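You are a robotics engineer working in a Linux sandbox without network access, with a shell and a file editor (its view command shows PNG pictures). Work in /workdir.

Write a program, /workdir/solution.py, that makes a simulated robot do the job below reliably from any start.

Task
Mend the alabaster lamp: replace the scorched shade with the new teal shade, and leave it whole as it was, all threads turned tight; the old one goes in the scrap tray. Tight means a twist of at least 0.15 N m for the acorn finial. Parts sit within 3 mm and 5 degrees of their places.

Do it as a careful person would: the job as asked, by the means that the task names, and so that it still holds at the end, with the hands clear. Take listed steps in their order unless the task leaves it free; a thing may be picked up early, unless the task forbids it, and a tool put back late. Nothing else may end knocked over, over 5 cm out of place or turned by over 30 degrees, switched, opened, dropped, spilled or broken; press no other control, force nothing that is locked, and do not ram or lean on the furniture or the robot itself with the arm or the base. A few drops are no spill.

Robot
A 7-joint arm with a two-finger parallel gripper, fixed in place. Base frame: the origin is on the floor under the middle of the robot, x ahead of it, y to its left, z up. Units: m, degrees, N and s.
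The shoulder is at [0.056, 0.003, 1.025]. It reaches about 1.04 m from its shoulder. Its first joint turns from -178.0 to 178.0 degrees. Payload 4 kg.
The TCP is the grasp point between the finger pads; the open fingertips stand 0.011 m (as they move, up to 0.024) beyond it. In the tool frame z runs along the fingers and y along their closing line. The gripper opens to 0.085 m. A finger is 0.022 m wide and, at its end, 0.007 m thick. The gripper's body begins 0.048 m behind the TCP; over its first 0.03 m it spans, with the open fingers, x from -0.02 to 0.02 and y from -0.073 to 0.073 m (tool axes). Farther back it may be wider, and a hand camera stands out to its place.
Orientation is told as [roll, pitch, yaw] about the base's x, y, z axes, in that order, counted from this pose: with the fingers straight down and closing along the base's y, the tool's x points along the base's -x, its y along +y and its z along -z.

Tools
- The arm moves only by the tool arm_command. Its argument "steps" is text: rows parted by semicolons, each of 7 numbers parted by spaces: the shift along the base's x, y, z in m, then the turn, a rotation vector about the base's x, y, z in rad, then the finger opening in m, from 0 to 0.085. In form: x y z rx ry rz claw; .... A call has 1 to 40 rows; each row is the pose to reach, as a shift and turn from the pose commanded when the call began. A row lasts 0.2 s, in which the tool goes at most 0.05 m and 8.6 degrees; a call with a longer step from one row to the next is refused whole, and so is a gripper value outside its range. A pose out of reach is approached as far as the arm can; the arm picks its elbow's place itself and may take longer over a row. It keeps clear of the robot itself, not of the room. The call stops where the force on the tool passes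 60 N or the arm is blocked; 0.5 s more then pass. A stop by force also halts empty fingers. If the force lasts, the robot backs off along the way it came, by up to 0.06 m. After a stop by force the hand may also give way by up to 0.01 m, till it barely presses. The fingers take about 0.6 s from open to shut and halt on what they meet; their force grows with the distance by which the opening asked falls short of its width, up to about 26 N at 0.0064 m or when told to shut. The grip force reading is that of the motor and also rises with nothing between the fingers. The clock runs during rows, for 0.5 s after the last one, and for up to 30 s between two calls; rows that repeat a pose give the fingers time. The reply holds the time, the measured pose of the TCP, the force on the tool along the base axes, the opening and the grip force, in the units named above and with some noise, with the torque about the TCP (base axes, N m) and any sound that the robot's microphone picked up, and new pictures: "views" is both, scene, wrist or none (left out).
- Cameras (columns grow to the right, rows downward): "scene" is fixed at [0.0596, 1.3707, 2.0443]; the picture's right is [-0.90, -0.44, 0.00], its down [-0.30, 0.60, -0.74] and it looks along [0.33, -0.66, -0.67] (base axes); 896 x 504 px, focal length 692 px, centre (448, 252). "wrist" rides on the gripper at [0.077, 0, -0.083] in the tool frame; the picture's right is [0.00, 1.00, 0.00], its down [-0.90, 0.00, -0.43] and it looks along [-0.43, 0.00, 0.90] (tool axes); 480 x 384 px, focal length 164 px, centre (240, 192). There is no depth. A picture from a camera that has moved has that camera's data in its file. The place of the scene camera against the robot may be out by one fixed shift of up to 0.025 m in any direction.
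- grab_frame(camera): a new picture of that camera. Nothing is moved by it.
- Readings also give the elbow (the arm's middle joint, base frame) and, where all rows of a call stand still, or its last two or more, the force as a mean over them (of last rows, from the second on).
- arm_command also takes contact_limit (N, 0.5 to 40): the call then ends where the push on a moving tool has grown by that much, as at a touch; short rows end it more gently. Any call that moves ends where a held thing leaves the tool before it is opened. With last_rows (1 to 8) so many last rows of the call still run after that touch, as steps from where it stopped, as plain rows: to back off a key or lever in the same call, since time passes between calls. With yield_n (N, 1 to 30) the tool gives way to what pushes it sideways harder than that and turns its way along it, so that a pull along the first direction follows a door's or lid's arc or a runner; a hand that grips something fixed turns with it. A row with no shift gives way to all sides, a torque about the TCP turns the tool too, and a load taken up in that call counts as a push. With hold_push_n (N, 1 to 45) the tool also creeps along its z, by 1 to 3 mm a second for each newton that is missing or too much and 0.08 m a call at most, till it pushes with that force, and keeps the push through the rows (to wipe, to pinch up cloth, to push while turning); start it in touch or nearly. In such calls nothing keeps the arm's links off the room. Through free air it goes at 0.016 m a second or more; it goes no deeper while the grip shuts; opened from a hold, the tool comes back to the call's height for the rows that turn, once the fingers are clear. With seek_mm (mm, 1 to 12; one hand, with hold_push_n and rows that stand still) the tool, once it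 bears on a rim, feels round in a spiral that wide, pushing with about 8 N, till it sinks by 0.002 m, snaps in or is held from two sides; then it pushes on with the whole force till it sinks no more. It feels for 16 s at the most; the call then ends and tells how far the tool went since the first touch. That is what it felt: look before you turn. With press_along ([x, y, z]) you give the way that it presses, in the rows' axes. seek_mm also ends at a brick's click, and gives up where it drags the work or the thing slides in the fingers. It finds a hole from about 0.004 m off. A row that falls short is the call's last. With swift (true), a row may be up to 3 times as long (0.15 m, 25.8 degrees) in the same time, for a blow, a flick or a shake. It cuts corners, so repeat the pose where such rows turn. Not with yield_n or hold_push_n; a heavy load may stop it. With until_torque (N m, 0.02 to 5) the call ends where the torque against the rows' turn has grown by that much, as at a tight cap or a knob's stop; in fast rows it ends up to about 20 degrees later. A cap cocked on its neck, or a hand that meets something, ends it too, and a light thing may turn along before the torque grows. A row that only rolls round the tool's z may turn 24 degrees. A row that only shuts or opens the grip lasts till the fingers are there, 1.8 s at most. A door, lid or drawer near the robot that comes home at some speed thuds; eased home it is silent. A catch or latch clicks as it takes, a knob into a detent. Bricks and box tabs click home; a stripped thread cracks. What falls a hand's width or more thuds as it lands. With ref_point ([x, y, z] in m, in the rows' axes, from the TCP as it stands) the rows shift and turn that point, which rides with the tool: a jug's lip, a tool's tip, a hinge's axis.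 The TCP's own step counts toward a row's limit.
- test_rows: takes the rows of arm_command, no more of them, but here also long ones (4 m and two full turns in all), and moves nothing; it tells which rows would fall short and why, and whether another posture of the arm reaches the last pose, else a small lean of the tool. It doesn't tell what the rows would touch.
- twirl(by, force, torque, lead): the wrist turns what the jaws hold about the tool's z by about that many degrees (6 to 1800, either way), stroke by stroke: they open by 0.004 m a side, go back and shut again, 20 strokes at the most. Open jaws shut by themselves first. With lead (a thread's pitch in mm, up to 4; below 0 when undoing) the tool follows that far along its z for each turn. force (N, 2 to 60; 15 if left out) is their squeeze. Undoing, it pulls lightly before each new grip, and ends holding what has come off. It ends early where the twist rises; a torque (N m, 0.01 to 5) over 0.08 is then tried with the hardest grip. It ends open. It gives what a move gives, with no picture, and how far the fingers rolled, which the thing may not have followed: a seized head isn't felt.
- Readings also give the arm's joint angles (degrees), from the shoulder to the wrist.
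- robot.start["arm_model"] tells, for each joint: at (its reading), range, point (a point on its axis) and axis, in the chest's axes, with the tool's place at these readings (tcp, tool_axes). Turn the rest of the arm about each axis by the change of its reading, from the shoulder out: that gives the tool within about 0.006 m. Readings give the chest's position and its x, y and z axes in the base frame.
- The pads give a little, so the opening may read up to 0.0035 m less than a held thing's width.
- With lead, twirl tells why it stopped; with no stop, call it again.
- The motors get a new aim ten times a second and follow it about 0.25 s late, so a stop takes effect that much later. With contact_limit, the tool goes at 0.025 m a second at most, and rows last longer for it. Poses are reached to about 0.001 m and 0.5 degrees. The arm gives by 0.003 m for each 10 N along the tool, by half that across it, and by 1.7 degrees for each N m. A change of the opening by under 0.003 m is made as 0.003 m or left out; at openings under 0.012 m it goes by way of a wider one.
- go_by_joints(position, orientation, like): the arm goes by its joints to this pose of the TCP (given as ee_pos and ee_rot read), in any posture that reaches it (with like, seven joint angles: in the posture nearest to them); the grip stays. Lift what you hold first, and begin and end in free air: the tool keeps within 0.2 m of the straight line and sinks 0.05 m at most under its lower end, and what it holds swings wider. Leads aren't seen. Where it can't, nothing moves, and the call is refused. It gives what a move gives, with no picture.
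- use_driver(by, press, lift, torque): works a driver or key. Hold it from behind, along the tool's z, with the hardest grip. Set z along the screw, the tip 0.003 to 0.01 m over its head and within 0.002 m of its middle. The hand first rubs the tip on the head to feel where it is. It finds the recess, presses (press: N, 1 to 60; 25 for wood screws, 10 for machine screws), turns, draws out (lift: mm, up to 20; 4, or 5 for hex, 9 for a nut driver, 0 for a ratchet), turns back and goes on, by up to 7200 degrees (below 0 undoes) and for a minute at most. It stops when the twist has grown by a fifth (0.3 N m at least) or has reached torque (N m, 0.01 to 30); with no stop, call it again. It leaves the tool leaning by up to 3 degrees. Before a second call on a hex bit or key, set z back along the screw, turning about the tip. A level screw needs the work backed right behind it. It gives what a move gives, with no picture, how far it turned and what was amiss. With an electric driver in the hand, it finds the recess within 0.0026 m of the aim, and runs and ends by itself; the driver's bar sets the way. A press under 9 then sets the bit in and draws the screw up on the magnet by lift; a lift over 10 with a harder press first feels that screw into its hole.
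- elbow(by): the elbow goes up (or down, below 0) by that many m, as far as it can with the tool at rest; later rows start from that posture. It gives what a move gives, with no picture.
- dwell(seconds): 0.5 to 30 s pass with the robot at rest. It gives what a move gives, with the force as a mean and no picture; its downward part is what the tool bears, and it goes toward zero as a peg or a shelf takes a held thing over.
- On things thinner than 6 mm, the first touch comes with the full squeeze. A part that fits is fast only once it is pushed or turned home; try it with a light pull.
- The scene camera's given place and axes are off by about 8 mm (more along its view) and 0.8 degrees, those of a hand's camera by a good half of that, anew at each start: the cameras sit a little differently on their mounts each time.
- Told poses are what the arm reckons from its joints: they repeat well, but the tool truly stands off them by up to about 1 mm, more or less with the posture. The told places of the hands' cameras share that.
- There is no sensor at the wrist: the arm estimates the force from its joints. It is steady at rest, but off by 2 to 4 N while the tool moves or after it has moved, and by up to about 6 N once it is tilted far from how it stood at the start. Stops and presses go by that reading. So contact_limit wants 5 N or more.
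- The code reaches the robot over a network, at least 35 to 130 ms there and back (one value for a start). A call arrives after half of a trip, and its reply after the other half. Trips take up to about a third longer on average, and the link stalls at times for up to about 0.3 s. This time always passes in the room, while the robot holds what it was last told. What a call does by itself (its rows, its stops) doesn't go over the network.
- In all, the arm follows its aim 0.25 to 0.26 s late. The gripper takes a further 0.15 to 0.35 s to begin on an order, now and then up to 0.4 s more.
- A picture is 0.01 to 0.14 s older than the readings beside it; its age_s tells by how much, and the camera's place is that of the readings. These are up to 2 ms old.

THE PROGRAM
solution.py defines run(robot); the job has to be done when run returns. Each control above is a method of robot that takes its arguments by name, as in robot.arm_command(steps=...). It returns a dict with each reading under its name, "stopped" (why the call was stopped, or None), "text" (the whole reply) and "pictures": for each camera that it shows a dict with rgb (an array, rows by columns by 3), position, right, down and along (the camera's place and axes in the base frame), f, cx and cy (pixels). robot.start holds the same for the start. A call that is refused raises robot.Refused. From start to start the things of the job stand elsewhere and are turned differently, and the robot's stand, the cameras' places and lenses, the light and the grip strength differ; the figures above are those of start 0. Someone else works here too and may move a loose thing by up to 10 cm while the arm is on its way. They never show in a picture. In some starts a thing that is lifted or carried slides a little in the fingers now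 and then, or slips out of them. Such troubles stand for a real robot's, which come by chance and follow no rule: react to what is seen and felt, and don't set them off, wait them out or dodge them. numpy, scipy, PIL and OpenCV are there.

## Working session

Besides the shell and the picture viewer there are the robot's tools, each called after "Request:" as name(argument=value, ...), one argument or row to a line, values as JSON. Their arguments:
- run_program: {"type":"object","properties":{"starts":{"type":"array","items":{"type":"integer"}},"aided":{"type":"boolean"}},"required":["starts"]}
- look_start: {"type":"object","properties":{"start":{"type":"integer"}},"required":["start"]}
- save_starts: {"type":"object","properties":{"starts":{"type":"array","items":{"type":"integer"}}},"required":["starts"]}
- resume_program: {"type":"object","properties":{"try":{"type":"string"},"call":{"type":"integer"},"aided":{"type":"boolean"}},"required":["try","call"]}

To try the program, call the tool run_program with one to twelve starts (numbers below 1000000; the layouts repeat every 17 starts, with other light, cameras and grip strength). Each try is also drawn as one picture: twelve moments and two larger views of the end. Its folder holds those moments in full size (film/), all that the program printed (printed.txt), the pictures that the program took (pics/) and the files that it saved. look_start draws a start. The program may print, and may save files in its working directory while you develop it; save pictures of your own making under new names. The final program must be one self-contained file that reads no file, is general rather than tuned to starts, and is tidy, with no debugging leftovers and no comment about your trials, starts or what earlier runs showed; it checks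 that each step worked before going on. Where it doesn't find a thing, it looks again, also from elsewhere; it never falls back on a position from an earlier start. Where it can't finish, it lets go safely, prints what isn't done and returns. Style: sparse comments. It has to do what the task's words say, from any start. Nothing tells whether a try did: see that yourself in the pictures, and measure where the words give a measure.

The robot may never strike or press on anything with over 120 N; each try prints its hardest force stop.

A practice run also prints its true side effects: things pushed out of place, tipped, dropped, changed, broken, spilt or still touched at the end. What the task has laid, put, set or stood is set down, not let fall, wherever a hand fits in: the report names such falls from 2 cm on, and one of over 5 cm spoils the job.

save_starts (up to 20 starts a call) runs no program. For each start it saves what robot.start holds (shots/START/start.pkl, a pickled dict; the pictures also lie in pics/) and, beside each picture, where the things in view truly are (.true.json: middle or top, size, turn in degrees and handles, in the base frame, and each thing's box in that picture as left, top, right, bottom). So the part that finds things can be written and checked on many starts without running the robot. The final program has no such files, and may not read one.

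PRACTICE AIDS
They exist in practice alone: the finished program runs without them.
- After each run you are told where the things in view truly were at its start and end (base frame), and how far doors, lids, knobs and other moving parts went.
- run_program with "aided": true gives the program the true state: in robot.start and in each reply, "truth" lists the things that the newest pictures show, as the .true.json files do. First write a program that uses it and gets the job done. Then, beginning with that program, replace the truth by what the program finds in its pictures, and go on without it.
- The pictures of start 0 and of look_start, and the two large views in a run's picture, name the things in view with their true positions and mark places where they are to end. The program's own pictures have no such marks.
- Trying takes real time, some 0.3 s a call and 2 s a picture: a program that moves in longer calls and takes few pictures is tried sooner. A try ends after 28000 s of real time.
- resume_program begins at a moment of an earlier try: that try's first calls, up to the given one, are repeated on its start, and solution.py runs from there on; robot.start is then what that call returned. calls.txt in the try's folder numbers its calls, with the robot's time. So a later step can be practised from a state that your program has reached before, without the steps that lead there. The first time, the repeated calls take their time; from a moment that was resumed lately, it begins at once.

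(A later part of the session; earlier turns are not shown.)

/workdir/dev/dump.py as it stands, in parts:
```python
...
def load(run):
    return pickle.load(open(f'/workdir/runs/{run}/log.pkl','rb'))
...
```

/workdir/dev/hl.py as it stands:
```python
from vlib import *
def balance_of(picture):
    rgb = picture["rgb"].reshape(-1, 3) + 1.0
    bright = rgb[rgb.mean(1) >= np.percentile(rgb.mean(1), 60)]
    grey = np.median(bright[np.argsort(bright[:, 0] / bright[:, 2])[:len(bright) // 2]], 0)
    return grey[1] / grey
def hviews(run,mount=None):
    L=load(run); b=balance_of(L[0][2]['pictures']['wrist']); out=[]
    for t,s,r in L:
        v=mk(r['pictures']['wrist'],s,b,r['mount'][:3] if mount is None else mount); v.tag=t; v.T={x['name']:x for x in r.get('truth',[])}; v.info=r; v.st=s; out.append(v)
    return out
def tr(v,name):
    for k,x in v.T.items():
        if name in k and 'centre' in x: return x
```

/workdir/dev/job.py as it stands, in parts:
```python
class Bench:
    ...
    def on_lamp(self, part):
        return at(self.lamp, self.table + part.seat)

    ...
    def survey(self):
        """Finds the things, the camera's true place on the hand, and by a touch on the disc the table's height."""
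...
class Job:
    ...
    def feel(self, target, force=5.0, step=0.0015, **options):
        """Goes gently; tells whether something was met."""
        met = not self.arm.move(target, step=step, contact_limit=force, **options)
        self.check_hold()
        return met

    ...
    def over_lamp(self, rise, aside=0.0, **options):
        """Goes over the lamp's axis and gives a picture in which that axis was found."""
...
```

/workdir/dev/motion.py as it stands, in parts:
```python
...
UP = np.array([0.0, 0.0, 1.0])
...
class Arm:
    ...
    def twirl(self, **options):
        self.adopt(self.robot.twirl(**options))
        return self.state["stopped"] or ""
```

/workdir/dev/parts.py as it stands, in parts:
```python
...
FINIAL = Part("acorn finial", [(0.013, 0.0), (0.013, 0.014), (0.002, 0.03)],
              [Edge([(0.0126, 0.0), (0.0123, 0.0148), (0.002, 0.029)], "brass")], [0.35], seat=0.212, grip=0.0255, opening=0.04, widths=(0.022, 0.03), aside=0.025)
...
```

Request:
run_program(
  starts=[1,2,3,4,5,7,8,11,13,6],
  aided=true,
)

```text
start 1: the program ran to its end; ended at 726 s after 160 calls; force stops 0; side effects: none; picture: runs/018_start1/film.png
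truly, at the start (base frame, m): new teal shade middle [0.515, 0.488, 0.792], turned -60.0 degrees; diffuser disc middle [0.57, 0.2, 0.936], turned -90.0 degrees; copper rosette middle [0.57, 0.2, 0.947], turned -90.0 degrees; acorn finial middle [0.57, 0.2, 0.967], turned -90.0 degrees; scorched shade middle [0.57, 0.201, 0.878], turned -90.0 degrees; scrap tray top [0.55, -0.12, 0.743], turned -90.0 degrees; pygmy bulb middle [0.57, 0.2, 0.859], turned -90.0 degrees
truly, at the end (base frame, m): new teal shade middle [0.571, 0.202, 0.878], turned -97.0 degrees; diffuser disc middle [0.571, 0.201, 0.936], turned -97.0 degrees; copper rosette middle [0.571, 0.201, 0.947], turned -98.0 degrees; acorn finial middle [0.571, 0.201, 0.967], turned 75.0 degrees; scorched shade middle [0.551, -0.116, 0.796], turned -127.0 degrees; scrap tray top [0.55, -0.12, 0.743], turned -90.0 degrees; pygmy bulb middle [0.571, 0.201, 0.859], turned -90.0 degrees; alabaster lamp base middle [0.571, 0.201, 0.85], turned -90.0 degrees
The lamp is mended.

start 2: the program ran to its end; ended at 847 s after 295 calls; force stops 0; side effects: none; picture: runs/018_start2/film.png
truly, at the start (base frame, m): new teal shade middle [0.735, 0.466, 0.792], turned 157.0 degrees; diffuser disc middle [0.67, 0.15, 0.936], turned -90.0 degrees; copper rosette middle [0.67, 0.15, 0.947], turned -90.0 degrees; acorn finial middle [0.67, 0.15, 0.967], turned -90.0 degrees; scorched shade middle [0.67, 0.151, 0.878], turned -90.0 degrees; scrap tray top [0.65, -0.17, 0.743], turned -90.0 degrees
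truly, at the end (base frame, m): new teal shade middle [0.672, 0.15, 0.878], turned 151.0 degrees; diffuser disc middle [0.67, 0.15, 0.936], turned -89.0 degrees; copper rosette middle [0.67, 0.151, 0.947], turned -86.0 degrees; acorn finial middle [0.53, 0.067, 0.755], turned 157.0 degrees; scorched shade middle [0.649, -0.165, 0.796], turned -120.0 degrees; scrap tray top [0.65, -0.17, 0.743], turned -90.0 degrees; pygmy bulb middle [0.67, 0.15, 0.859], turned -90.0 degrees
Trying again: the acorn finial sits askew in the fingers.
Trying again: the acorn finial sits askew in the fingers.
Trying again: the acorn finial sits askew in the fingers.
Trying again: the acorn finial sits askew in the fingers.
Trying again: the acorn finial sits askew in the fingers.
Trying again: the acorn finial sits askew in the fingers.
Trying again: the acorn finial sits askew in the fingers.
Stopped: the acorn finial sits askew in the fingers. Not done: fitting the acorn finial.

start 3: the program ran to its end; ended at 1001 s after 317 calls; force stops 0; side effects: none; picture: runs/018_start3/film.png
truly, at the start (base frame, m): new teal shade middle [0.623, 0.249, 0.792], turned -42.0 degrees; diffuser disc middle [0.62, 0.0, 0.936], turned -90.0 degrees; copper rosette middle [0.62, 0.0, 0.947], turned -90.0 degrees; acorn finial middle [0.62, 0.0, 0.967], turned -90.0 degrees; scorched shade middle [0.62, 0.001, 0.878], turned -90.0 degrees; scrap tray top [0.6, -0.32, 0.743], turned -90.0 degrees; pygmy bulb middle [0.62, 0.0, 0.859], turned -90.0 degrees
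truly, at the end (base frame, m): new teal shade middle [0.62, 0.0, 0.878], turned -90.0 degrees; diffuser disc middle [0.62, 0.0, 0.936], turned -89.0 degrees; copper rosette middle [0.62, 0.0, 0.947], turned -69.0 degrees; acorn finial middle [0.62, 0.0, 0.967], turned -99.0 degrees; scorched shade middle [0.597, -0.307, 0.796], turned -121.0 degrees; scrap tray top [0.6, -0.32, 0.743], turned -90.0 degrees; pygmy bulb middle [0.62, 0.0, 0.859], turned -90.0 degrees; alabaster lamp base middle [0.62, 0.0, 0.85], turned -90.0 degrees
Trying again: the teal shade doesn't show in the fingers.
Trying again: the teal shade doesn't show in the fingers.
Trying again: the teal shade doesn't show in the fingers.
Trying again: the teal shade doesn't show in the fingers.
Trying again: the teal shade doesn't show in the fingers.
Trying again: the acorn finial sits askew in the fingers.
Trying again: the acorn finial sits askew in the fingers.
Trying again: the acorn finial sits askew in the fingers.
Trying again: the acorn finial sits askew in the fingers.
Trying again: the acorn finial sits askew in the fingers.
Trying again: the acorn finial sits askew in the fingers.
The lamp is mended.

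start 4: the program ran to its end; ended at 819 s after 222 calls; force stops 0; side effects: none; picture: runs/018_start4/film.png
truly, at the start (base frame, m): new teal shade middle [0.637, 0.495, 0.792], turned -27.0 degrees; diffuser disc middle [0.67, 0.2, 0.936], turned -90.0 degrees; copper rosette middle [0.67, 0.2, 0.947], turned -90.0 degrees; acorn finial middle [0.67, 0.2, 0.967], turned -90.0 degrees; scorched shade middle [0.67, 0.201, 0.878], turned -90.0 degrees; scrap tray top [0.65, -0.12, 0.743], turned -90.0 degrees; pygmy bulb middle [0.67, 0.2, 0.859], turned -90.0 degrees
truly, at the end (base frame, m): new teal shade middle [0.671, 0.2, 0.878], turned -89.0 degrees; diffuser disc middle [0.671, 0.199, 0.936], turned -90.0 degrees; copper rosette middle [0.67, 0.199, 0.947], turned -92.0 degrees; acorn finial middle [0.671, 0.2, 0.967], turned -91.0 degrees; scorched shade middle [0.654, -0.119, 0.796], turned -120.0 degrees; scrap tray top [0.65, -0.12, 0.743], turned -90.0 degrees; pygmy bulb middle [0.671, 0.2, 0.859], turned -90.0 degrees
The lamp is mended.

start 5: the program ran to its end; ended at 416 s after 121 calls; force stops 0; side effects: none; picture: runs/018_start5/film.png
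truly, at the start (base frame, m): new teal shade middle [0.627, 0.257, 0.792], turned -14.0 degrees; diffuser disc middle [0.57, 0.05, 0.936], turned -90.0 degrees; copper rosette middle [0.57, 0.05, 0.947], turned -90.0 degrees; acorn finial middle [0.57, 0.05, 0.967], turned -90.0 degrees; scorched shade middle [0.57, 0.051, 0.878], turned -90.0 degrees; scrap tray top [0.55, -0.27, 0.743], turned -90.0 degrees; scrap tray middle [0.55, -0.27, 0.755], turned -90.0 degrees
truly, at the end (base frame, m): new teal shade middle [0.548, 0.052, 0.796], turned -65.0 degrees; diffuser disc middle [0.45, 0.329, 0.746], turned -52.0 degrees; copper rosette middle [0.48, 0.189, 0.745], turned -1.0 degrees; acorn finial middle [0.43, -0.03, 0.755], turned -25.0 degrees; scorched shade middle [0.551, -0.259, 0.796], turned -125.0 degrees; scrap tray top [0.55, -0.27, 0.743], turned -90.0 degrees; pygmy bulb middle [0.57, 0.05, 0.859], turned -90.0 degrees; alabaster lamp base middle [0.57, 0.05, 0.85], turned -90.0 degrees
Trying again: the teal shade doesn't show in the fingers.
Trying again: the teal shade doesn't show in the fingers.
Trying again: the teal shade doesn't show in the fingers.
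Trying again: the teal shade doesn't show in the fingers.
Trying again: the teal shade doesn't show in the fingers.
Trying again: the teal shade doesn't show in the fingers.
Trying again: the teal shade doesn't show in the fingers.
Stopped: the teal shade doesn't show in the fingers. Not done: fitting the teal shade, fitting the diffuser disc, fitting the copper rosette, fitting the acorn finial.

start 7: the program ran to its end; ended at 1542 s after 307 calls; force stops 0; side effects: none; picture: runs/018_start7/film.png
truly, at the start (base frame, m): new teal shade middle [0.629, 0.245, 0.792], turned 80.0 degrees; diffuser disc middle [0.67, 0.0, 0.936], turned -90.0 degrees; copper rosette middle [0.67, 0.0, 0.947], turned -90.0 degrees; acorn finial middle [0.67, 0.0, 0.967], turned -90.0 degrees; scorched shade middle [0.67, 0.001, 0.878], turned -90.0 degrees; scrap tray top [0.65, -0.32, 0.743], turned -90.0 degrees
truly, at the end (base frame, m): new teal shade middle [0.672, 0.0, 0.878], turned 39.0 degrees; diffuser disc middle [0.674, 0.0, 0.936], turned 83.0 degrees; copper rosette middle [0.674, 0.0, 0.947], turned 44.0 degrees; acorn finial middle [0.673, 0.0, 0.967], turned -108.0 degrees; scorched shade middle [0.649, -0.309, 0.796], turned 10.0 degrees; scrap tray top [0.65, -0.32, 0.743], turned -90.0 degrees; pygmy bulb middle [0.674, 0.0, 0.859], turned 80.0 degrees; alabaster lamp base middle [0.674, 0.0, 0.85], turned 80.0 degrees
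Trying again: the finial didn't come off.
Trying again: the acorn finial sits askew in the fingers.
Trying again: the acorn finial sits askew in the fingers.
Trying again: the acorn finial sits askew in the fingers.
Trying again: the acorn finial sits askew in the fingers.
The lamp is mended.

start 8: the program ran to its end; ended at 632 s after 225 calls; force stops 0; side effects: none; picture: runs/018_start8/film.png
truly, at the start (base frame, m): new teal shade middle [0.559, 0.483, 0.792], turned 37.0 degrees; diffuser disc middle [0.62, 0.15, 0.936], turned -90.0 degrees; copper rosette middle [0.62, 0.15, 0.947], turned -90.0 degrees; acorn finial middle [0.62, 0.15, 0.967], turned -90.0 degrees; scorched shade middle [0.62, 0.151, 0.878], turned -90.0 degrees; scrap tray top [0.6, -0.17, 0.743], turned -90.0 degrees; pygmy bulb middle [0.62, 0.15, 0.859], turned -90.0 degrees
truly, at the end (base frame, m): new teal shade middle [0.621, 0.152, 0.878], turned -89.0 degrees; diffuser disc middle [0.621, 0.151, 0.936], turned -91.0 degrees; copper rosette middle [0.621, 0.151, 0.947], turned -88.0 degrees; acorn finial middle [0.518, 0.029, 0.755], turned 171.0 degrees; scorched shade middle [0.605, -0.161, 0.796], turned -123.0 degrees; scrap tray top [0.6, -0.17, 0.743], turned -90.0 degrees; pygmy bulb middle [0.621, 0.151, 0.859], turned -90.0 degrees; alabaster lamp base middle [0.621, 0.151, 0.85], turned -90.0 degrees
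Trying again: the diffuser disc isn't where it was.
Trying again: the diffuser disc has been moved.
Stopped: the acorn finial doesn't go on to the stud. Not done: fitting the acorn finial.

start 11: the program ran to its end; ended at 714 s after 176 calls; force stops 0; side effects: none; picture: runs/018_start11/film.png
truly, at the start (base frame, m): new teal shade middle [0.61, 0.438, 0.792], turned -8.0 degrees; diffuser disc middle [0.57, 0.05, 0.936], turned -90.0 degrees; copper rosette middle [0.57, 0.05, 0.947], turned -90.0 degrees; acorn finial middle [0.57, 0.05, 0.967], turned -90.0 degrees; scorched shade middle [0.57, 0.051, 0.878], turned -90.0 degrees; scrap tray top [0.55, -0.27, 0.743], turned -90.0 degrees
truly, at the end (base frame, m): new teal shade middle [0.57, 0.052, 0.878], turned -91.0 degrees; diffuser disc middle [0.57, 0.051, 0.936], turned -86.0 degrees; copper rosette middle [0.569, 0.051, 0.947], turned -85.0 degrees; acorn finial middle [0.57, 0.051, 0.967], turned 81.0 degrees; scorched shade middle [0.552, -0.26, 0.796], turned -125.0 degrees; scrap tray top [0.55, -0.27, 0.743], turned -90.0 degrees; alabaster lamp base middle [0.57, 0.051, 0.85], turned -91.0 degrees
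Trying again: the teal shade doesn't show in the fingers.
The lamp is mended.

start 13: the program ran to its end; ended at 895 s after 247 calls; force stops 0; side effects: none; picture: runs/018_start13/film.png
truly, at the start (base frame, m): new teal shade middle [0.692, 0.408, 0.792], turned 82.0 degrees; diffuser disc middle [0.67, 0.15, 0.936], turned -90.0 degrees; copper rosette middle [0.67, 0.15, 0.947], turned -90.0 degrees; acorn finial middle [0.67, 0.15, 0.967], turned -90.0 degrees; scorched shade middle [0.67, 0.151, 0.878], turned -90.0 degrees; scrap tray top [0.65, -0.17, 0.743], turned -90.0 degrees
truly, at the end (base frame, m): new teal shade middle [0.669, 0.151, 0.878], turned 30.0 degrees; diffuser disc middle [0.67, 0.151, 0.936], turned -85.0 degrees; copper rosette middle [0.67, 0.151, 0.947], turned -90.0 degrees; acorn finial middle [0.67, 0.151, 0.967], turned 86.0 degrees; scorched shade middle [0.65, -0.168, 0.796], turned -121.0 degrees; scrap tray top [0.65, -0.17, 0.743], turned -90.0 degrees; pygmy bulb middle [0.67, 0.151, 0.859], turned -90.0 degrees; alabaster lamp base middle [0.67, 0.151, 0.85], turned -90.0 degrees
Trying again: the acorn finial sits askew in the fingers.
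Trying again: the acorn finial sits askew in the fingers.
Trying again: the acorn finial sits askew in the fingers.
Trying again: the acorn finial sits askew in the fingers.
The lamp is mended.

start 6: the program ran to its end; ended at 736 s after 173 calls; force stops 0; side effects: none; picture: runs/018_start6/film.png
truly, at the start (base frame, m): new teal shade middle [0.476, 0.346, 0.792], turned -162.0 degrees; diffuser disc middle [0.57, 0.05, 0.936], turned -90.0 degrees; copper rosette middle [0.57, 0.05, 0.947], turned -90.0 degrees; acorn finial middle [0.57, 0.05, 0.967], turned -90.0 degrees; scorched shade middle [0.57, 0.051, 0.878], turned -90.0 degrees; scrap tray top [0.55, -0.27, 0.743], turned -90.0 degrees; pygmy bulb middle [0.57, 0.05, 0.859], turned -90.0 degrees; alabaster lamp base middle [0.57, 0.05, 0.85], turned -90.0 degrees
truly, at the end (base frame, m): new teal shade middle [0.571, 0.05, 0.878], turned 150.0 degrees; diffuser disc middle [0.57, 0.051, 0.936], turned -86.0 degrees; copper rosette middle [0.57, 0.051, 0.947], turned -83.0 degrees; acorn finial middle [0.57, 0.051, 0.967], turned -100.0 degrees; scorched shade middle [0.551, -0.259, 0.796], turned -125.0 degrees; scrap tray top [0.55, -0.27, 0.743], turned -90.0 degrees; pygmy bulb middle [0.57, 0.051, 0.859], turned -90.0 degrees; alabaster lamp base middle [0.57, 0.051, 0.85], turned -90.0 degrees
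The lamp is mended.
```

```bash
cd /workdir/runs; grep -n "twirl\|survey:" 018_start7/trace.txt | cut -c1-210; echo; for s in 1 4 11 13 6 3; do echo "-- $s"; grep "twirl" 018_start$s/trace.txt | cut -d' ' -f1,2,4- | cut -c1-190; done
```

```text
18:    survey: table 0.7402 mount [-0.2, -1.2, -1.0] lamp [671.2, -0.9] tray (array([ 0.65115867, -0.31152418]), np.float64(0.0)) teal [0.62996845 0.24494845]
23:118 rfini:unscrew twirl [0.6704, -0.0006, 0.9811] [0.4, -1.0, -9.9] w0.0384 F[0.6, 0.4, -0.9]   -890.0
24:188 rfini:unscrew twirl [0.6695, -0.0008, 0.9833] [0.8, -0.7, -9.8] w0.0384 F[1.0, 0.1, -1.4]   -720.0
25:258 rfini:unscrew twirl [0.6697, -0.0004, 0.9853] [0.2, 0.0, -9.7] w0.0384 F[1.0, 1.4, -1.2]   -720.0
26:322 rfini:unscrew twirl [0.6725, 0.002, 0.9855] [0.1, -0.3, -9.2] w0.0384 F[0.9, 1.1, -1.3]   -360.0
27:404 rfini:unscrew twirl [0.6746, 0.0032, 0.986] [-0.2, 0.0, 114.2] w0.0384 F[0.5, 1.0, -1.2]   -305.0
28:506 rfini:unscrew twirl [0.6749, 0.0013, 0.987] [0.4, 0.1, -57.3] w0.0405 F[0.1, 0.6, -0.8]   -445.0
35:598 rfini:unscrew twirl [0.6759, 0.002, 0.979] [0.2, -0.3, 174.9] w0.04 F[-0.4, 0.0, -1.5]   -278.0
36:670 rfini:unscrew twirl [0.6789, -0.0008, 0.9799] [0.7, 0.2, 119.2] w0.0379 F[0.6, 1.4, -1.1]   -305.0
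37:747 rfini:unscrew twirl [0.678, -0.0012, 0.9814] [0.0, -1.2, -136.1] w0.0379 F[0.7, 1.7, -1.6]   -467.0
38:823 rfini:unscrew twirl [0.6752, 0.0002, 0.9821] [0.8, -1.1, -152.9] w0.0392 F[1.3, 0.4, -1.9]   -585.0
39:856 rfini:unscrew twirl [0.674, -0.0008, 0.987] [-1.0, 0.3, -13.2] w0.0256 F[-0.2, 0.4, -3.4] it has come off its thread and is still held  -321.0
397:1401 ffini:screw twirl [0.6738, -0.0003, 0.9797] [0.3, -0.5, 10.0] w0.0384 F[0.2, 0.5, -2.0]   890.0
398:1475 ffini:screw twirl [0.674, -0.0002, 0.9778] [-0.1, -0.4, 9.4] w0.0384 F[-0.4, 0.8, -1.7]   900.0
399:1524 ffini:screw twirl [0.6741, -0.0006, 0.9774] [-0.6, 0.3, 165.0] w0.0384 F[-0.8, -0.3, -0.9] the twist at the wrist rose to the torque asked for  373.0
400:1536 ffini:screw twirl [0.6741, -0.0006, 0.9775] [-0.5, 0.2, 163.8] w0.0384 F[-0.4, -0.6, -1.0] the twist at the wrist rose to the torque asked for  1.0

-- 1
118 rfini:unscrew [0.5696, 0.2003, 0.9815] [0.6, -0.2, 21.5] w0.0407 F[-0.3, -0.4, -0.7]   -900.0
188 rfini:unscrew [0.5692, 0.1997, 0.9847] [0.8, 0.1, 31.6] w0.0407 F[0.3, 0.5, 0.0]   -730.0
239 rfini:unscrew [0.57, 0.2001, 0.9913] [0.4, -0.1, 31.8] w0.0268 F[-1.6, -1.3, -2.9] it has come off its thread and is still held  -540.0
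586 ffini:screw [0.5704, 0.2011, 0.979] [-0.5, -0.1, 21.2] w0.0407 F[-0.6, 0.0, 0.8]   900.0
646 ffini:screw [0.571, 0.2013, 0.9768] [-0.9, -0.2, 10.8] w0.0407 F[-2.7, -0.4, -0.3]   730.0
709 ffini:screw [0.5705, 0.2009, 0.975] [0.1, 0.1, 167.5] w0.0405 F[-1.8, -1.0, -1.8] the twist at the wrist rose to the torque asked for  553.0
720 ffini:screw [0.5704, 0.2009, 0.9751] [0.1, 0.1, 165.7] w0.0385 F[-0.6, -0.8, 1.5] the twist at the wrist rose to the torque asked for  1.0
-- 4
116 rfini:unscrew [0.671, 0.1999, 0.9813] [0.4, -0.8, -1.9] w0.0407 F[-0.6, -1.2, -0.8]   -880.0
186 rfini:unscrew [0.6705, 0.1996, 0.9837] [0.9, -1.1, 8.2] w0.0407 F[0.2, -0.2, -1.2]   -730.0
254 rfini:unscrew [0.67, 0.1991, 0.9908] [1.7, -1.3, 8.1] w0.0259 F[-0.6, -1.1, -2.5] it has come off its thread and is still held  -720.0
680 ffini:screw [0.6718, 0.2003, 0.9829] [0.1, -0.6, 37.9] w0.0396 F[-1.4, -1.0, -1.0]   880.0
752 ffini:screw [0.6712, 0.2, 0.9809] [-0.9, -0.3, 37.7] w0.0385 F[0.4, -0.4, -0.1]   900.0
801 ffini:screw [0.6716, 0.2001, 0.9797] [0.6, 1.0, -179.2] w0.0385 F[-0.3, 0.5, 0.3] the twist at the wrist rose to the torque asked for  383.0
812 ffini:screw [0.6714, 0.2001, 0.9798] [0.3, 0.9, 179.7] w0.0385 F[-0.2, 0.0, 0.3] the twist at the wrist rose to the torque asked for  0.0
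-- 11
118 rfini:unscrew [0.5705, 0.0497, 0.9803] [0.4, -0.3, 4.1] w0.0396 F[-0.8, -1.0, -1.8]   -900.0
187 rfini:unscrew [0.5703, 0.0495, 0.9827] [0.2, 0.3, 23.6] w0.0384 F[-0.8, 0.6, -1.6]   -740.0
238 rfini:unscrew [0.5698, 0.0496, 0.9886] [-0.2, 0.2, 23.5] w0.0257 F[0.7, -1.0, -2.2] it has come off its thread and is still held  -540.0
584 ffini:screw [0.5707, 0.0508, 0.9816] [-0.4, -0.6, 5.5] w0.0384 F[-1.2, -1.1, -1.1]   900.0
644 ffini:screw [0.5701, 0.0509, 0.9804] [-1.0, -0.7, -14.5] w0.0384 F[-1.1, -1.2, -1.7]   740.0
697 ffini:screw [0.5703, 0.0511, 0.9788] [-0.8, 0.5, 38.0] w0.0384 F[-0.2, -1.7, -0.1] the twist at the wrist rose to the torque asked for  516.0
708 ffini:screw [0.5703, 0.051, 0.9788] [-0.6, 0.6, 36.5] w0.0384 F[-0.1, -1.0, -1.8] the twist at the wrist rose to the torque asked for  1.0
-- 13
117 rfini:unscrew [0.6703, 0.1497, 0.9817] [0.6, -0.5, 3.3] w0.04 F[0.4, -1.1, -0.3]   -890.0
187 rfini:unscrew [0.6702, 0.1497, 0.9839] [0.8, -0.6, 3.0] w0.0397 F[0.9, -1.0, 0.1]   -720.0
237 rfini:unscrew [0.6688, 0.1496, 0.9911] [0.8, -0.1, 3.0] w0.0257 F[0.1, -0.5, -1.2] it has come off its thread and is still held  -540.0
756 ffini:screw [0.6701, 0.1507, 0.9808] [0.4, -0.2, 23.9] w0.0384 F[-0.4, -1.0, -1.5]   890.0
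829 ffini:screw [0.67, 0.1512, 0.9792] [-0.6, -0.5, 23.7] w0.0384 F[-0.5, -1.4, -2.2]   900.0
878 ffini:screw [0.6698, 0.1511, 0.9781] [0.3, 0.7, 178.5] w0.0384 F[-0.9, -1.3, -0.2] the twist at the wrist rose to the torque asked for  373.0
889 ffini:screw [0.6695, 0.1511, 0.9782] [0.2, 0.7, 176.8] w0.0384 F[-0.2, -2.0, -0.6] the twist at the wrist rose to the torque asked for  1.0
-- 6
119 rfini:unscrew [0.5692, 0.0502, 0.9819] [-0.3, 0.0, 5.3] w0.0385 F[-2.2, -0.2, -1.9]   -900.0
190 rfini:unscrew [0.5695, 0.0501, 0.9849] [0.2, -0.6, 25.4] w0.0385 F[-2.0, 2.3, -2.4]   -740.0
256 rfini:unscrew [0.5701, 0.0501, 0.9927] [0.6, -0.9, 25.7] w0.026 F[-2.5, 0.3, -1.5] it has come off its thread and is still held  -720.0
603 ffini:screw [0.5705, 0.0507, 0.9809] [0.2, -0.4, 5.5] w0.0385 F[-2.9, -0.5, -1.2]   900.0
664 ffini:screw [0.5704, 0.0512, 0.9796] [-0.5, -0.8, -14.8] w0.0385 F[-1.6, 0.2, -0.9]   740.0
718 ffini:screw [0.5695, 0.051, 0.979] [-0.6, 0.2, 39.0] w0.0385 F[-1.8, 0.9, -1.9] the twist at the wrist rose to the torque asked for  513.0
730 ffini:screw [0.5696, 0.0511, 0.979] [-0.5, 0.2, 35.6] w0.0385 F[-1.1, -0.7, -0.2] the twist at the wrist rose to the torque asked for  1.0
-- 3
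118 rfini:unscrew [0.6203, -0.0008, 0.9813] [0.4, -0.7, 0.1] w0.0384 F[-0.3, 0.0, -0.5]   -900.0
187 rfini:unscrew [0.6202, -0.0009, 0.9834] [0.7, -0.1, 0.0] w0.0384 F[-1.1, 0.9, 0.4]   -720.0
254 rfini:unscrew [0.6183, -0.0008, 0.9901] [-0.2, -0.1, -0.2] w0.026 F[0.1, -0.3, -2.0] it has come off its thread and is still held  -720.0
861 ffini:screw [0.6191, -0.0007, 0.9794] [-0.3, -0.2, -0.6] w0.0388 F[-1.7, -1.0, -0.3]   900.0
934 ffini:screw [0.6198, -0.0006, 0.9767] [-0.7, 0.3, -0.8] w0.0388 F[0.5, 0.4, -1.6]   900.0
982 ffini:screw [0.6192, -0.0005, 0.9763] [0.9, 0.2, 173.1] w0.0384 F[-0.6, -0.2, -1.0] the twist at the wrist rose to the torque asked for  360.0
994 ffini:screw [0.6189, -0.0005, 0.9764] [0.6, 0.1, 171.4] w0.0384 F[-1.1, 0.7, -2.3] the twist at the wrist rose to the torque asked for  0.0
```

```bash
cd /workdir/runs; for s in 1 2 3 4 5 7 8 11 13 6; do echo "-- $s $(grep 'survey:' 018_start$s/trace.txt | cut -c12-60)"; grep "fix_held\|is_on" 018_start$s/trace.txt | sed 's/    fix_held: //; s/    is_on://' | sed -E 's/tip ([0-9]\.[0-9])[0-9]*/t\1/; s/offset //; s/, /,/g' | tr '\n' ' ' | cut -c1-900; echo; done
```

```text
-- 1  table 0.7391 mount [2.4, -3.7, -4.9] lamp [569.2
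t0.1 [-25.6,0.5,-94.4] err[-0.7,-0.2] tilt0  True short -0.3 t0.0 [-0.4,-0.4,-27.1] err[-0.8,0.3] tilt0  True short -0.0 t0.0 [0.4,-0.5,-25.4] err[-1.1,0.7] tilt0  True short -0.3 t0.0 [0.4,-0.5,-25.3] err[-2.5,0.0] tilt0  False short 1.7 t0.0 [-0.2,-0.6,-25.3] err[-2.6,0.4] tilt0  True short -0.7 

-- 2  table 0.7401 mount [2.6, -2.3, 1.5] lamp [670.3,
t0.0 [-25.2,1.3,-94.6] err[-0.4,-0.8] tilt0  True short -0.4 t0.0 [-1.6,1.6,-27.8] err[0.9,-1.8] tilt0  True short -0.1 t0.0 [-1.0,1.5,-25.0] err[-0.2,-1.3] tilt0  True short -0.1 t0.0 [2.2,1.5,-25.7] err[-1.9,-1.9] tilt0 t0.0 [2.7,0.9,-25.2] err[-2.1,-1.9] tilt0 t0.0 [1.9,1.0,-25.1] err[-2.0,-1.9] tilt0 t0.0 [1.6,0.7,-25.1] err[-1.9,-1.3] tilt1 t0.0 [2.1,1.0,-25.5] err[-2.8,-1.7] tilt1 t0.0 [1.9,1.1,-25.7] err[-1.6,-2.1] tilt0 t0.0 [2.2,1.0,-24.9] err[-2.1,-2.2] tilt0 

-- 3  table 0.7399 mount [1.8, 3.0, -0.9] lamp [618.8,
t0.5 [-25.2,0.7,-95.3] err[-1.1,-1.9] tilt0  True short 0.2 t0.0 [1.1,-0.0,-27.6] err[-0.6,-0.2] tilt0  True short -0.1 t0.0 [0.8,-0.4,-25.5] err[-1.6,0.1] tilt0  True short -0.1 t0.0 [1.8,-0.2,-25.7] err[-2.5,-0.4] tilt0 t0.0 [1.6,-0.7,-25.5] err[-2.5,-0.3] tilt0 t0.0 [2.2,-0.0,-25.7] err[-3.2,-0.6] tilt0 t0.0 [1.9,-0.1,-25.1] err[-2.7,-0.2] tilt1 t0.0 [2.0,-0.2,-25.3] err[-2.6,-0.7] tilt0 t0.0 [2.1,-0.1,-26.0] err[-3.2,-0.1] tilt0 t0.0 [0.7,-0.2,-24.8] err[-2.4,-0.8] tilt0  False short 1.9 t0.0 [0.8,0.2,-24.8] err[-3.4,-0.6] tilt1  False short 1.8 t0.0 [0.4,-0.0,-24.8] err[-2.5,-0.2] tilt1  False short 1.5 t0.0 [0.7,-0.6,-24.8] err[-3.0,-0.3] tilt1  True short -0.4 

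-- 4  table 0.7406 mount [-2.4, 0.6, -5.6] lamp [670.3
t0.1 [-25.2,-0.9,-94.4] err[0.6,1.0] tilt0  True short 0.3 t0.0 [-0.1,-0.7,-27.8] err[-0.2,0.5] tilt0  False short 28.9 t0.0 [-1.5,-1.4,-27.8] err[0.9,1.6] tilt0  True short 0.1 t0.0 [1.2,-1.3,-25.7] err[-0.4,0.8] tilt0  True short 0.2 t0.0 [1.2,-1.3,-25.4] err[-1.7,0.9] tilt0  False short 2.2 t0.0 [0.7,-1.0,-25.4] err[-2.2,0.6] tilt0  False short 2.2 t0.0 [0.5,-1.0,-25.4] err[-1.7,0.6] tilt0  False short 2.2 t0.0 [0.4,-1.2,-25.4] err[-1.5,0.3] tilt0  False short 2.3 t0.0 [0.9,-1.4,-25.4] err[-2.2,0.9] tilt0  False short 2.2 t0.0 [1.0,-0.8,-25.4] err[-1.6,0.5] tilt0  False short 2.1 t0.0 [0.6,-1.0,-25.4] err[-2.3,0.6] tilt0  False short 2.4 t0.0 [0.8,-1.2,-25.4] err[-1.4,0.8] tilt0  True short 0.3 

-- 5  table 0.7398 mount [4.8, 3.2, -4.5] lamp [570.8,

-- 7  table 0.7402 mount [-0.2, -1.2, -1.0] lamp [671.
t0.4 [-25.8,0.4,-95.5] err[2.0,-0.8] tilt0  True short -0.4 t0.0 [-1.8,0.7,-27.5] err[2.3,-1.5] tilt0  True short 0.1 t0.0 [-2.7,0.6,-24.8] err[2.1,-1.2] tilt0  True short -0.0 t0.0 [-2.0,0.5,-25.1] err[-0.3,-1.4] tilt0 t0.0 [-1.1,0.6,-25.3] err[0.2,-0.6] tilt0  False short 2.2 t0.0 [-1.2,0.3,-25.3] err[-0.1,-1.2] tilt1  False short 2.3 t0.0 [-1.5,0.8,-25.3] err[-0.3,-0.8] tilt1 t0.0 [-0.9,-0.2,-25.2] err[-0.7,-1.2] tilt0  False short 1.9 t0.0 [-1.3,0.7,-25.2] err[-0.4,-0.6] tilt0  False short 1.8 t0.0 [-1.2,0.9,-25.2] err[-0.2,-0.8] tilt0  False short 1.8 t0.0 [-1.8,0.8,-25.2] err[0.5,-0.8] tilt0 t0.0 [-1.2,0.7,-25.5] err[-0.4,-0.9] tilt1  False short 1.8 t0.0 [-2.8,0.9,-25.5] err[-0.2,-0.8] tilt1 t0.0 [-1.0,0.1,-24.7] err[-0.0,-0.5] tilt0  False short 2.2 t0.0 [-1.3,0.7,-24.7] err[0.1,-1.3] tilt0  False short 2.1 t0.0 [-1.0,0.6,-24.7] err[-0.3,-0.8] tilt0  False short 2.1 t0.0 [-0.9,0.

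-- 8  table 0.7411 mount [1.4, 4.0, 9.0] lamp [621.6, 
t0.9 [-23.5,-0.7,-94.9] err[0.8,1.0] tilt0  True short 0.7 t0.0 [0.0,-0.7,-27.7] err[0.2,1.9] tilt0  True short -0.2 t0.0 [-2.0,-0.7,-25.2] err[0.4,1.4] tilt0  True short 0.1 t0.0 [-0.4,-0.9,-25.3] err[-0.9,0.5] tilt1  False short 2.1 t0.0 [-0.5,-0.7,-25.3] err[-1.4,1.3] tilt1  False short 2.1 t0.0 [0.0,-0.7,-25.3] err[-1.5,0.4] tilt1  False short 2.2 t0.0 [-0.6,-0.8,-25.3] err[-1.1,1.0] tilt1  False short 1.9 t0.0 [-0.2,-0.8,-25.3] err[-1.2,1.0] tilt3  False short 2.0 t0.0 [0.1,-0.8,-25.3] err[-2.1,0.7] tilt3  False short 2.1 t0.0 [-0.0,-0.4,-25.3] err[-2.0,1.4] tilt3  False short 2.2 t0.0 [-0.1,-0.8,-25.3] err[-1.1,1.3] tilt3  False short 2.3 t0.0 [0.3,-0.3,-25.3] err[-1.5,0.6] tilt3  False short 2.3 t0.0 [0.1,-0.8,-25.3] err[-1.5,1.4] tilt3  False short 2.0 

-- 11  table 0.7399 mount [2.9, 1.6, 4.2] lamp [569.8, 
t0.6 [-25.7,0.8,-96.1] err[-0.3,-1.8] tilt0  True short -0.1 t0.0 [-0.3,0.1,-26.9] err[-0.6,-0.5] tilt0  True short 0.1 t0.0 [-0.4,0.3,-24.4] err[0.3,-1.0] tilt0  True short 0.2 t0.0 [0.4,0.3,-26.4] err[-1.5,-1.5] tilt1  False short 2.0 t0.0 [0.6,-0.0,-26.4] err[-1.4,-1.0] tilt1  False short 2.1 t0.0 [0.4,0.3,-26.4] err[-1.1,-1.2] tilt1  False short 1.9 t0.0 [0.8,0.1,-26.4] err[-2.0,-1.2] tilt1  True short -0.2 

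-- 13  table 0.7397 mount [3.2, 3.1, 1.6] lamp [668.6, 
t0.2 [-27.1,1.6,-95.4] err[-1.2,0.2] tilt0  True short 0.2 t0.0 [2.1,0.7,-28.1] err[-0.9,-0.5] tilt0  True short -0.1 t0.0 [1.7,0.1,-25.3] err[-1.3,-1.1] tilt0  True short 0.0 t0.0 [2.5,0.6,-25.5] err[-3.2,-1.4] tilt0 t0.0 [3.4,0.4,-24.7] err[-4.3,-0.8] tilt0 t0.0 [2.3,0.6,-25.4] err[-2.9,-0.8] tilt1 t0.0 [3.6,0.0,-24.8] err[-4.3,-1.8] tilt0 t0.0 [1.5,0.5,-25.3] err[-3.2,-1.1] tilt0  True short -0.1 

-- 6  table 0.7400 mount [1.3, -0.0, 6.0] lamp [570.4,
t0.2 [-24.9,-1.0,-94.9] err[-0.3,1.5] tilt0  True short -0.2 t0.0 [-0.3,0.1,-27.7] err[0.7,0.5] tilt0  True short 0.2 t0.0 [-1.3,-0.9,-25.1] err[1.1,1.3] tilt0  True short 0.2 t0.0 [0.6,-0.6,-25.7] err[-1.6,1.4] tilt1  False short 1.9 t0.0 [0.7,-0.9,-25.7] err[-1.8,1.0] tilt1  False short 1.7 t0.0 [0.8,-1.0,-25.7] err[-2.0,1.1] tilt1  False short 1.8 t0.0 [0.6,-0.9,-25.7] err[-2.0,1.2] tilt1  True short -0.2 
```

```bash
cd /workdir/runs; ls 018_start7 018_start7/film; sed -n 19,41p 018_start7/trace.txt | cut -c1-170; grep -n twirl 018_start7/calls.txt | head -5 | cut -c1-200; cd ../dev; python3 - <<'E'
from hl import *
L=load('018_start7')
for i in range(4,9):
    t,s,r=L[i]; print(i,t,{x['name'][-6:]:(x.get('centre'),x.get('turn'),x.get('tilt')) for x in r['truth'] if 'centre' in x and ('finial' in x['name'] or 'base' in x['name'] or 'scorched' in x['name'] or 'rosette' in x['name'])})
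print(L[4][2]['truth'][0])
E
```

```text
018_start7:
calls.txt
film
film.png
log.pkl
pics
printed.txt
solution.py
trace.txt

018_start7/film:
00_0s.png
01_17s.png
02_42s.png
03_188s.png
04_322s.png
05_598s.png
06_747s.png
07_914s.png
08_1021s.png
09_1133s.png
10_1332s.png
11_1542s.png
38 rfini:unscrew>over_lamp  [0.6712, -0.0005, 1.0155] [0.0, -0.1, -179.9] w0.0452 F[1.0, -0.2, -1.6]   
  pic 5 unscrew>over_lamp
    fix_lamp: True [671.2, -1.0] err[1.2, -1.0] tilt0
42 rfini:unscrew>feel  [0.6711, -0.0003, 0.9783] [0.0, -0.1, -179.9] w0.0452 F[1.2, -0.2, 0.3]   
118 rfini:unscrew twirl [0.6704, -0.0006, 0.9811] [0.4, -1.0, -9.9] w0.0384 F[0.6, 0.4, -0.9]   -890.0
188 rfini:unscrew twirl [0.6695, -0.0008, 0.9833] [0.8, -0.7, -9.8] w0.0384 F[1.0, 0.1, -1.4]   -720.0
258 rfini:unscrew twirl [0.6697, -0.0004, 0.9853] [0.2, 0.0, -9.7] w0.0384 F[1.0, 1.4, -1.2]   -720.0
322 rfini:unscrew twirl [0.6725, 0.002, 0.9855] [0.1, -0.3, -9.2] w0.0384 F[0.9, 1.1, -1.3]   -360.0
404 rfini:unscrew twirl [0.6746, 0.0032, 0.986] [-0.2, 0.0, 114.2] w0.0384 F[0.5, 1.0, -1.2]   -305.0
506 rfini:unscrew twirl [0.6749, 0.0013, 0.987] [0.4, 0.1, -57.3] w0.0405 F[0.1, 0.6, -0.8]   -445.0
507 rfini:unscrew  [0.6749, 0.0014, 0.987] [0.4, 0.1, -57.3] w0.0452 F[0.0, 0.6, -0.9]   
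508 rfini:unscrew  [0.6749, 0.0009, 1.0149] [-0.1, -0.1, -57.4] w0.0452 F[0.3, 1.4, -1.6]   
512 rfini:unscrew>over_lamp  [0.6711, -0.0005, 1.0146] [0.0, 0.0, 179.9] w0.0452 F[-0.6, 1.2, -0.5]   
  pic 6 unscrew>over_lamp
    fix_lamp: True [677.1, -0.1] err[2.1, -1.1] tilt0
515 rfini:unscrew>feel  [0.6772, -0.0008, 0.9785] [0.0, 0.1, 179.9] w0.0452 F[0.2, 1.0, -1.6]   
598 rfini:unscrew twirl [0.6759, 0.002, 0.979] [0.2, -0.3, 174.9] w0.04 F[-0.4, 0.0, -1.5]   -278.0
670 rfini:unscrew twirl [0.6789, -0.0008, 0.9799] [0.7, 0.2, 119.2] w0.0379 F[0.6, 1.4, -1.1]   -305.0
747 rfini:unscrew twirl [0.678, -0.0012, 0.9814] [0.0, -1.2, -136.1] w0.0379 F[0.7, 1.7, -1.6]   -467.0
823 rfini:unscrew twirl [0.6752, 0.0002, 0.9821] [0.8, -1.1, -152.9] w0.0392 F[1.3, 0.4, -1.9]   -585.0
856 rfini:unscrew twirl [0.674, -0.0008, 0.987] [-1.0, 0.3, -13.2] w0.0256 F[-0.2, 0.4, -3.4] it has come off its thread and is still held  -321.0
857 rfini:unscrew>shut_on  [0.674, -0.0008, 0.9868] [-1.0, 0.3, -13.2] w0.0256 F[-0.2, 0.4, -3.5]   
858 rfini:unscrew  [0.674, -0.0011, 1.0161] [-0.1, 0.1, -13.2] w0.0256 F[0.7, 0.0, -2.1]   
20:20 118.1 s twirl
21:21 187.8 s twirl
22:22 257.9 s twirl
23:23 322.0 s twirl
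24:24 404.2 s twirl
4 :survey {'osette': ([0.67, 0.0, 0.947], None, 0), 'finial': ([0.67, 0.0, 0.967], None, 0), ' shade': ([0.67, 0.001, 0.878], None, 0), 'p base': ([0.67, 0.0, 0.85], None, 0)}
5 rfini:unscrew>over_lamp {'osette': ([0.67, 0.0, 0.947], None, 0), 'finial': ([0.67, 0.0, 0.967], None, 0), ' shade': ([0.67, 0.001, 0.878], None, 0), 'p base': ([0.67, 0.0, 0.85], None, 0)}
6 rfini:unscrew>over_lamp {'osette': ([0.676, 0.001, 0.947], None, 0), 'finial': ([0.675, 0.001, 0.973], None, 0), ' shade': ([0.676, 0.002, 0.878], None, 0), 'p base': ([0.675, 0.001, 0.85], None, 0)}
7 rfini:lay_aside {'osette': ([0.674, -0.001, 0.947], None, 0), 'finial': ([0.674, -0.001, 1.006], None, 1), ' shade': ([0.673, -0.002, 0.878], None, 0), 'p base': ([0.673, -0.001, 0.85], None, 0)}
8 rfini:lay_aside {'osette': ([0.674, -0.001, 0.947], None, 0), 'finial': ([0.519, 0.04, 0.755], None, 0), ' shade': ([0.673, -0.002, 0.878], None, 0), 'p base': ([0.673, -0.001, 0.85], None, 0)}
{'name': 'new teal shade', 'centre': [0.629, 0.245, 0.792], 'size': [0.168, 0.169, 0.104], 'yaw': 80.0, 'tilt': 0, 'foot_top_z': [0.74, 0.844], 'handles': [[0.629, 0.246, 0.839]]}
```

View /workdir/runs/018_start7/film.png

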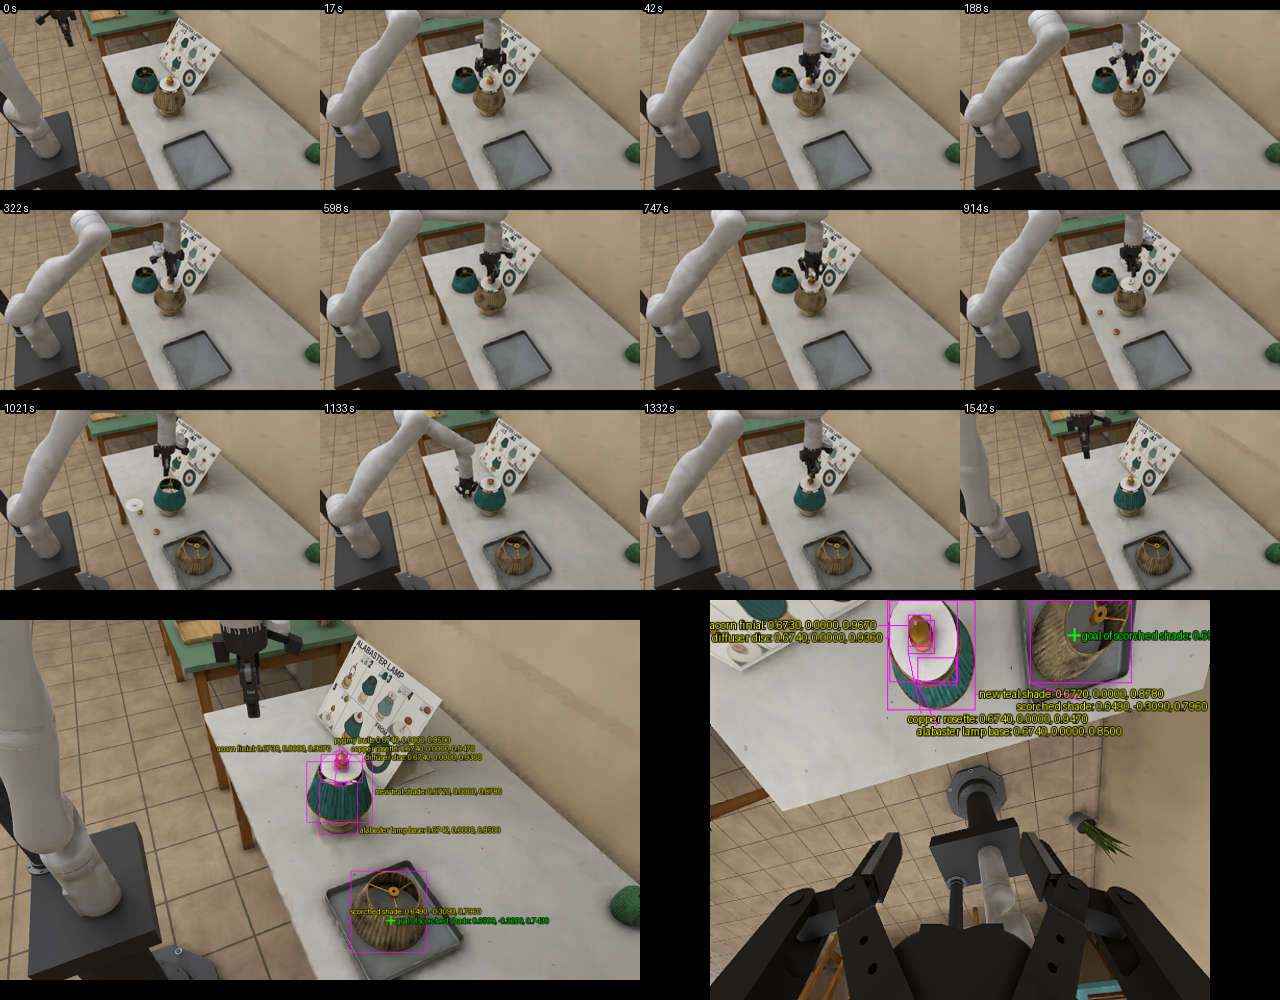

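```bash
cd /workdir/dev; cat > expD.py <<'E'


def run(robot):
    job = Job(robot); bench, arm = job.bench, job.arm
    bench.survey()
    job.over_lamp(0.275, claw=0.045)
    foot = bench.on_lamp(FINIAL)
    job.feel(foot + (FINIAL.grip + 0.001) * UP, force=7.0, step=0.003)
    log = open('exp.txt', 'w')
    for by in (-900, -900, -900, -180, -180, -180, -180):
        stop = arm.twirl(by=by, lead=-1)
        print(arm.state['text'], file=log)
        T = {x['name']: x for x in robot.grab_frame(camera='wrist')['truth']}
        print({k[-6:]: (x['centre'], x['yaw'], x['tilt']) for k, x in T.items() if 'centre' in x and ('finial' in k or 'scorched' in k or 'rosette' in k)}, file=log, flush=True)
        if stop: break
E
cat motion.py vision.py parts.py job.py expD.py harness.py > ../solution.py; python3 -m py_compile ../solution.py; python3 - <<'E'
from hl import *
L=load('018_start7')
for i in range(5,8):
    t,s,r=L[i]; print(i,t,{x['name'][-6:]:(x.get('yaw')) for x in r['truth'] if 'centre' in x})
E
```

```text
5 rfini:unscrew>over_lamp {' shade': -90.0, 'r disc': -90.0, 'osette': -90.0, 'finial': -90.0, 'y bulb': -90.0, 'p base': -90.0, 'eaflet': -86.0, 'p tray': -90.0}
6 rfini:unscrew>over_lamp {' shade': -116.0, 'r disc': -116.0, 'osette': -115.0, 'finial': -104.0, 'y bulb': -97.0, 'p base': -97.0, 'eaflet': -86.0, 'p tray': -90.0}
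7 rfini:lay_aside {' shade': 39.0, 'r disc': 39.0, 'osette': 40.0, 'finial': 73.0, 'y bulb': 80.0, 'p base': 80.0, 'eaflet': -86.0, 'p tray': -90.0}
```

Request:
run_program(
  starts=[7],
  aided=true,
)

```text
start 7: the program ran to its end; ended at 393 s after 33 calls; force stops 0; side effects: none; picture: runs/019_start7/film.png
truly, at the start (base frame, m): new teal shade middle [0.629, 0.245, 0.792], turned 80.0 degrees; diffuser disc middle [0.67, 0.0, 0.936], turned -90.0 degrees; copper rosette middle [0.67, 0.0, 0.947], turned -90.0 degrees; acorn finial middle [0.67, 0.0, 0.967], turned -90.0 degrees; scorched shade middle [0.67, 0.001, 0.878], turned -90.0 degrees; scrap tray top [0.65, -0.32, 0.743], turned -90.0 degrees
truly, at the end (base frame, m): new teal shade middle [0.629, 0.245, 0.792], turned 80.0 degrees; diffuser disc middle [0.669, 0.001, 0.936], turned -154.0 degrees; copper rosette middle [0.669, 0.001, 0.947], turned -154.0 degrees; acorn finial middle [0.669, 0.001, 0.973], turned 27.0 degrees; scorched shade middle [0.669, 0.001, 0.878], turned -154.0 degrees; scrap tray top [0.65, -0.32, 0.743], turned -90.0 degrees; pygmy bulb middle [0.669, 0.001, 0.859], turned -144.0 degrees; alabaster lamp base middle [0.669, 0.001, 0.85], turned -144.0 degrees; leaflet middle [0.921, 0.263, 0.873], turned -86.0 degrees; scrap tray middle [0.65, -0.32, 0.755], turned -90.0 degrees
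```

```bash
cd /workdir/runs/019_start7; cut -c1-260 exp.txt | grep -v "^joint\|^elbow\|^chest\|^finger_force\|^time\|^grip_w"
```

```text
ee_pos: [0.6697, -0.0009, 0.9817]
ee_rot: [0.6, -0.8, -10.4]
force: [-0.6, 0.8, -1.6]
mean force: [-0.64, 0.77, -1.6]
moment: [-0.24, -0.29, -0.12]
fingers rolled: -890.0
strokes: 6
{'osette': ([0.67, 0.0, 0.947], -90.0, 0), 'finial': ([0.67, 0.0, 0.969], 80.0, 0), ' shade': ([0.67, 0.001, 0.878], -90.0, 0)}
ee_pos: [0.6691, -0.0007, 0.9832]
ee_rot: [0.5, -0.2, -10.5]
force: [1.3, -0.7, -0.7]
mean force: [1.22, -0.74, -0.74]
moment: [0.03, 0.15, 0.0]
fingers rolled: -720.0
strokes: 5
{'osette': ([0.67, 0.0, 0.947], -90.0, 0), 'finial': ([0.67, 0.0, 0.971], 80.0, 0), ' shade': ([0.67, 0.001, 0.878], -90.0, 0)}
ee_pos: [0.6705, -0.0008, 0.9854]
ee_rot: [-0.2, 0.4, -10.7]
force: [1.0, 1.1, -1.3]
mean force: [0.78, 1.09, -1.69]
moment: [-0.14, 0.06, 0.06]
fingers rolled: -720.0
strokes: 5
{'osette': ([0.67, 0.0, 0.947], -90.0, 0), 'finial': ([0.67, 0.0, 0.973], 79.0, 0), ' shade': ([0.67, 0.001, 0.878], -90.0, 0)}
ee_pos: [0.6719, -0.0018, 0.9858]
ee_rot: [-0.1, 0.2, -12.0]
force: [-0.2, 0.1, -1.5]
mean force: [-0.21, 0.1, -1.56]
moment: [0.12, -0.04, 0.04]
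fingers rolled: -180.0
strokes: 3
{'osette': ([0.672, -0.001, 0.947], 81.0, 0), 'finial': ([0.672, -0.001, 0.973], -105.0, 0), ' shade': ([0.672, -0.002, 0.878], 81.0, 0)}
ee_pos: [0.6714, -0.0021, 0.9862]
ee_rot: [-0.2, 0.2, -13.2]
force: [-1.1, 0.6, -1.8]
mean force: [-1.12, 0.64, -1.8]
moment: [-0.1, -0.24, -0.1]
fingers rolled: -180.0
strokes: 3
{'osette': ([0.67, -0.002, 0.947], -102.0, 0), 'finial': ([0.67, -0.001, 0.973], 74.0, 0), ' shade': ([0.67, -0.001, 0.878], -102.0, 0)}
ee_pos: [0.6705, -0.0009, 0.9869]
ee_rot: [-0.4, 0.3, -14.9]
force: [2.1, 1.0, -1.8]
mean force: [2.1, 1.02, -1.8]
moment: [-0.36, -0.04, -0.14]
fingers rolled: -180.0
strokes: 3
{'osette': ([0.67, 0.0, 0.947], 74.0, 0), 'finial': ([0.671, -0.001, 0.973], -108.0, 0), ' shade': ([0.67, -0.001, 0.878], 74.0, 0)}
ee_pos: [0.6694, 0.0002, 0.9876]
ee_rot: [0.0, -0.1, -76.1]
force: [-0.2, 1.6, -1.3]
mean force: [-0.24, 1.62, -1.31]
moment: [-0.23, -0.16, -0.13]
fingers rolled: -180.0
strokes: 4
{'osette': ([0.669, 0.001, 0.947], -154.0, 0), 'finial': ([0.669, 0.001, 0.973], 27.0, 0), ' shade': ([0.669, 0.001, 0.878], -154.0, 0)}
```

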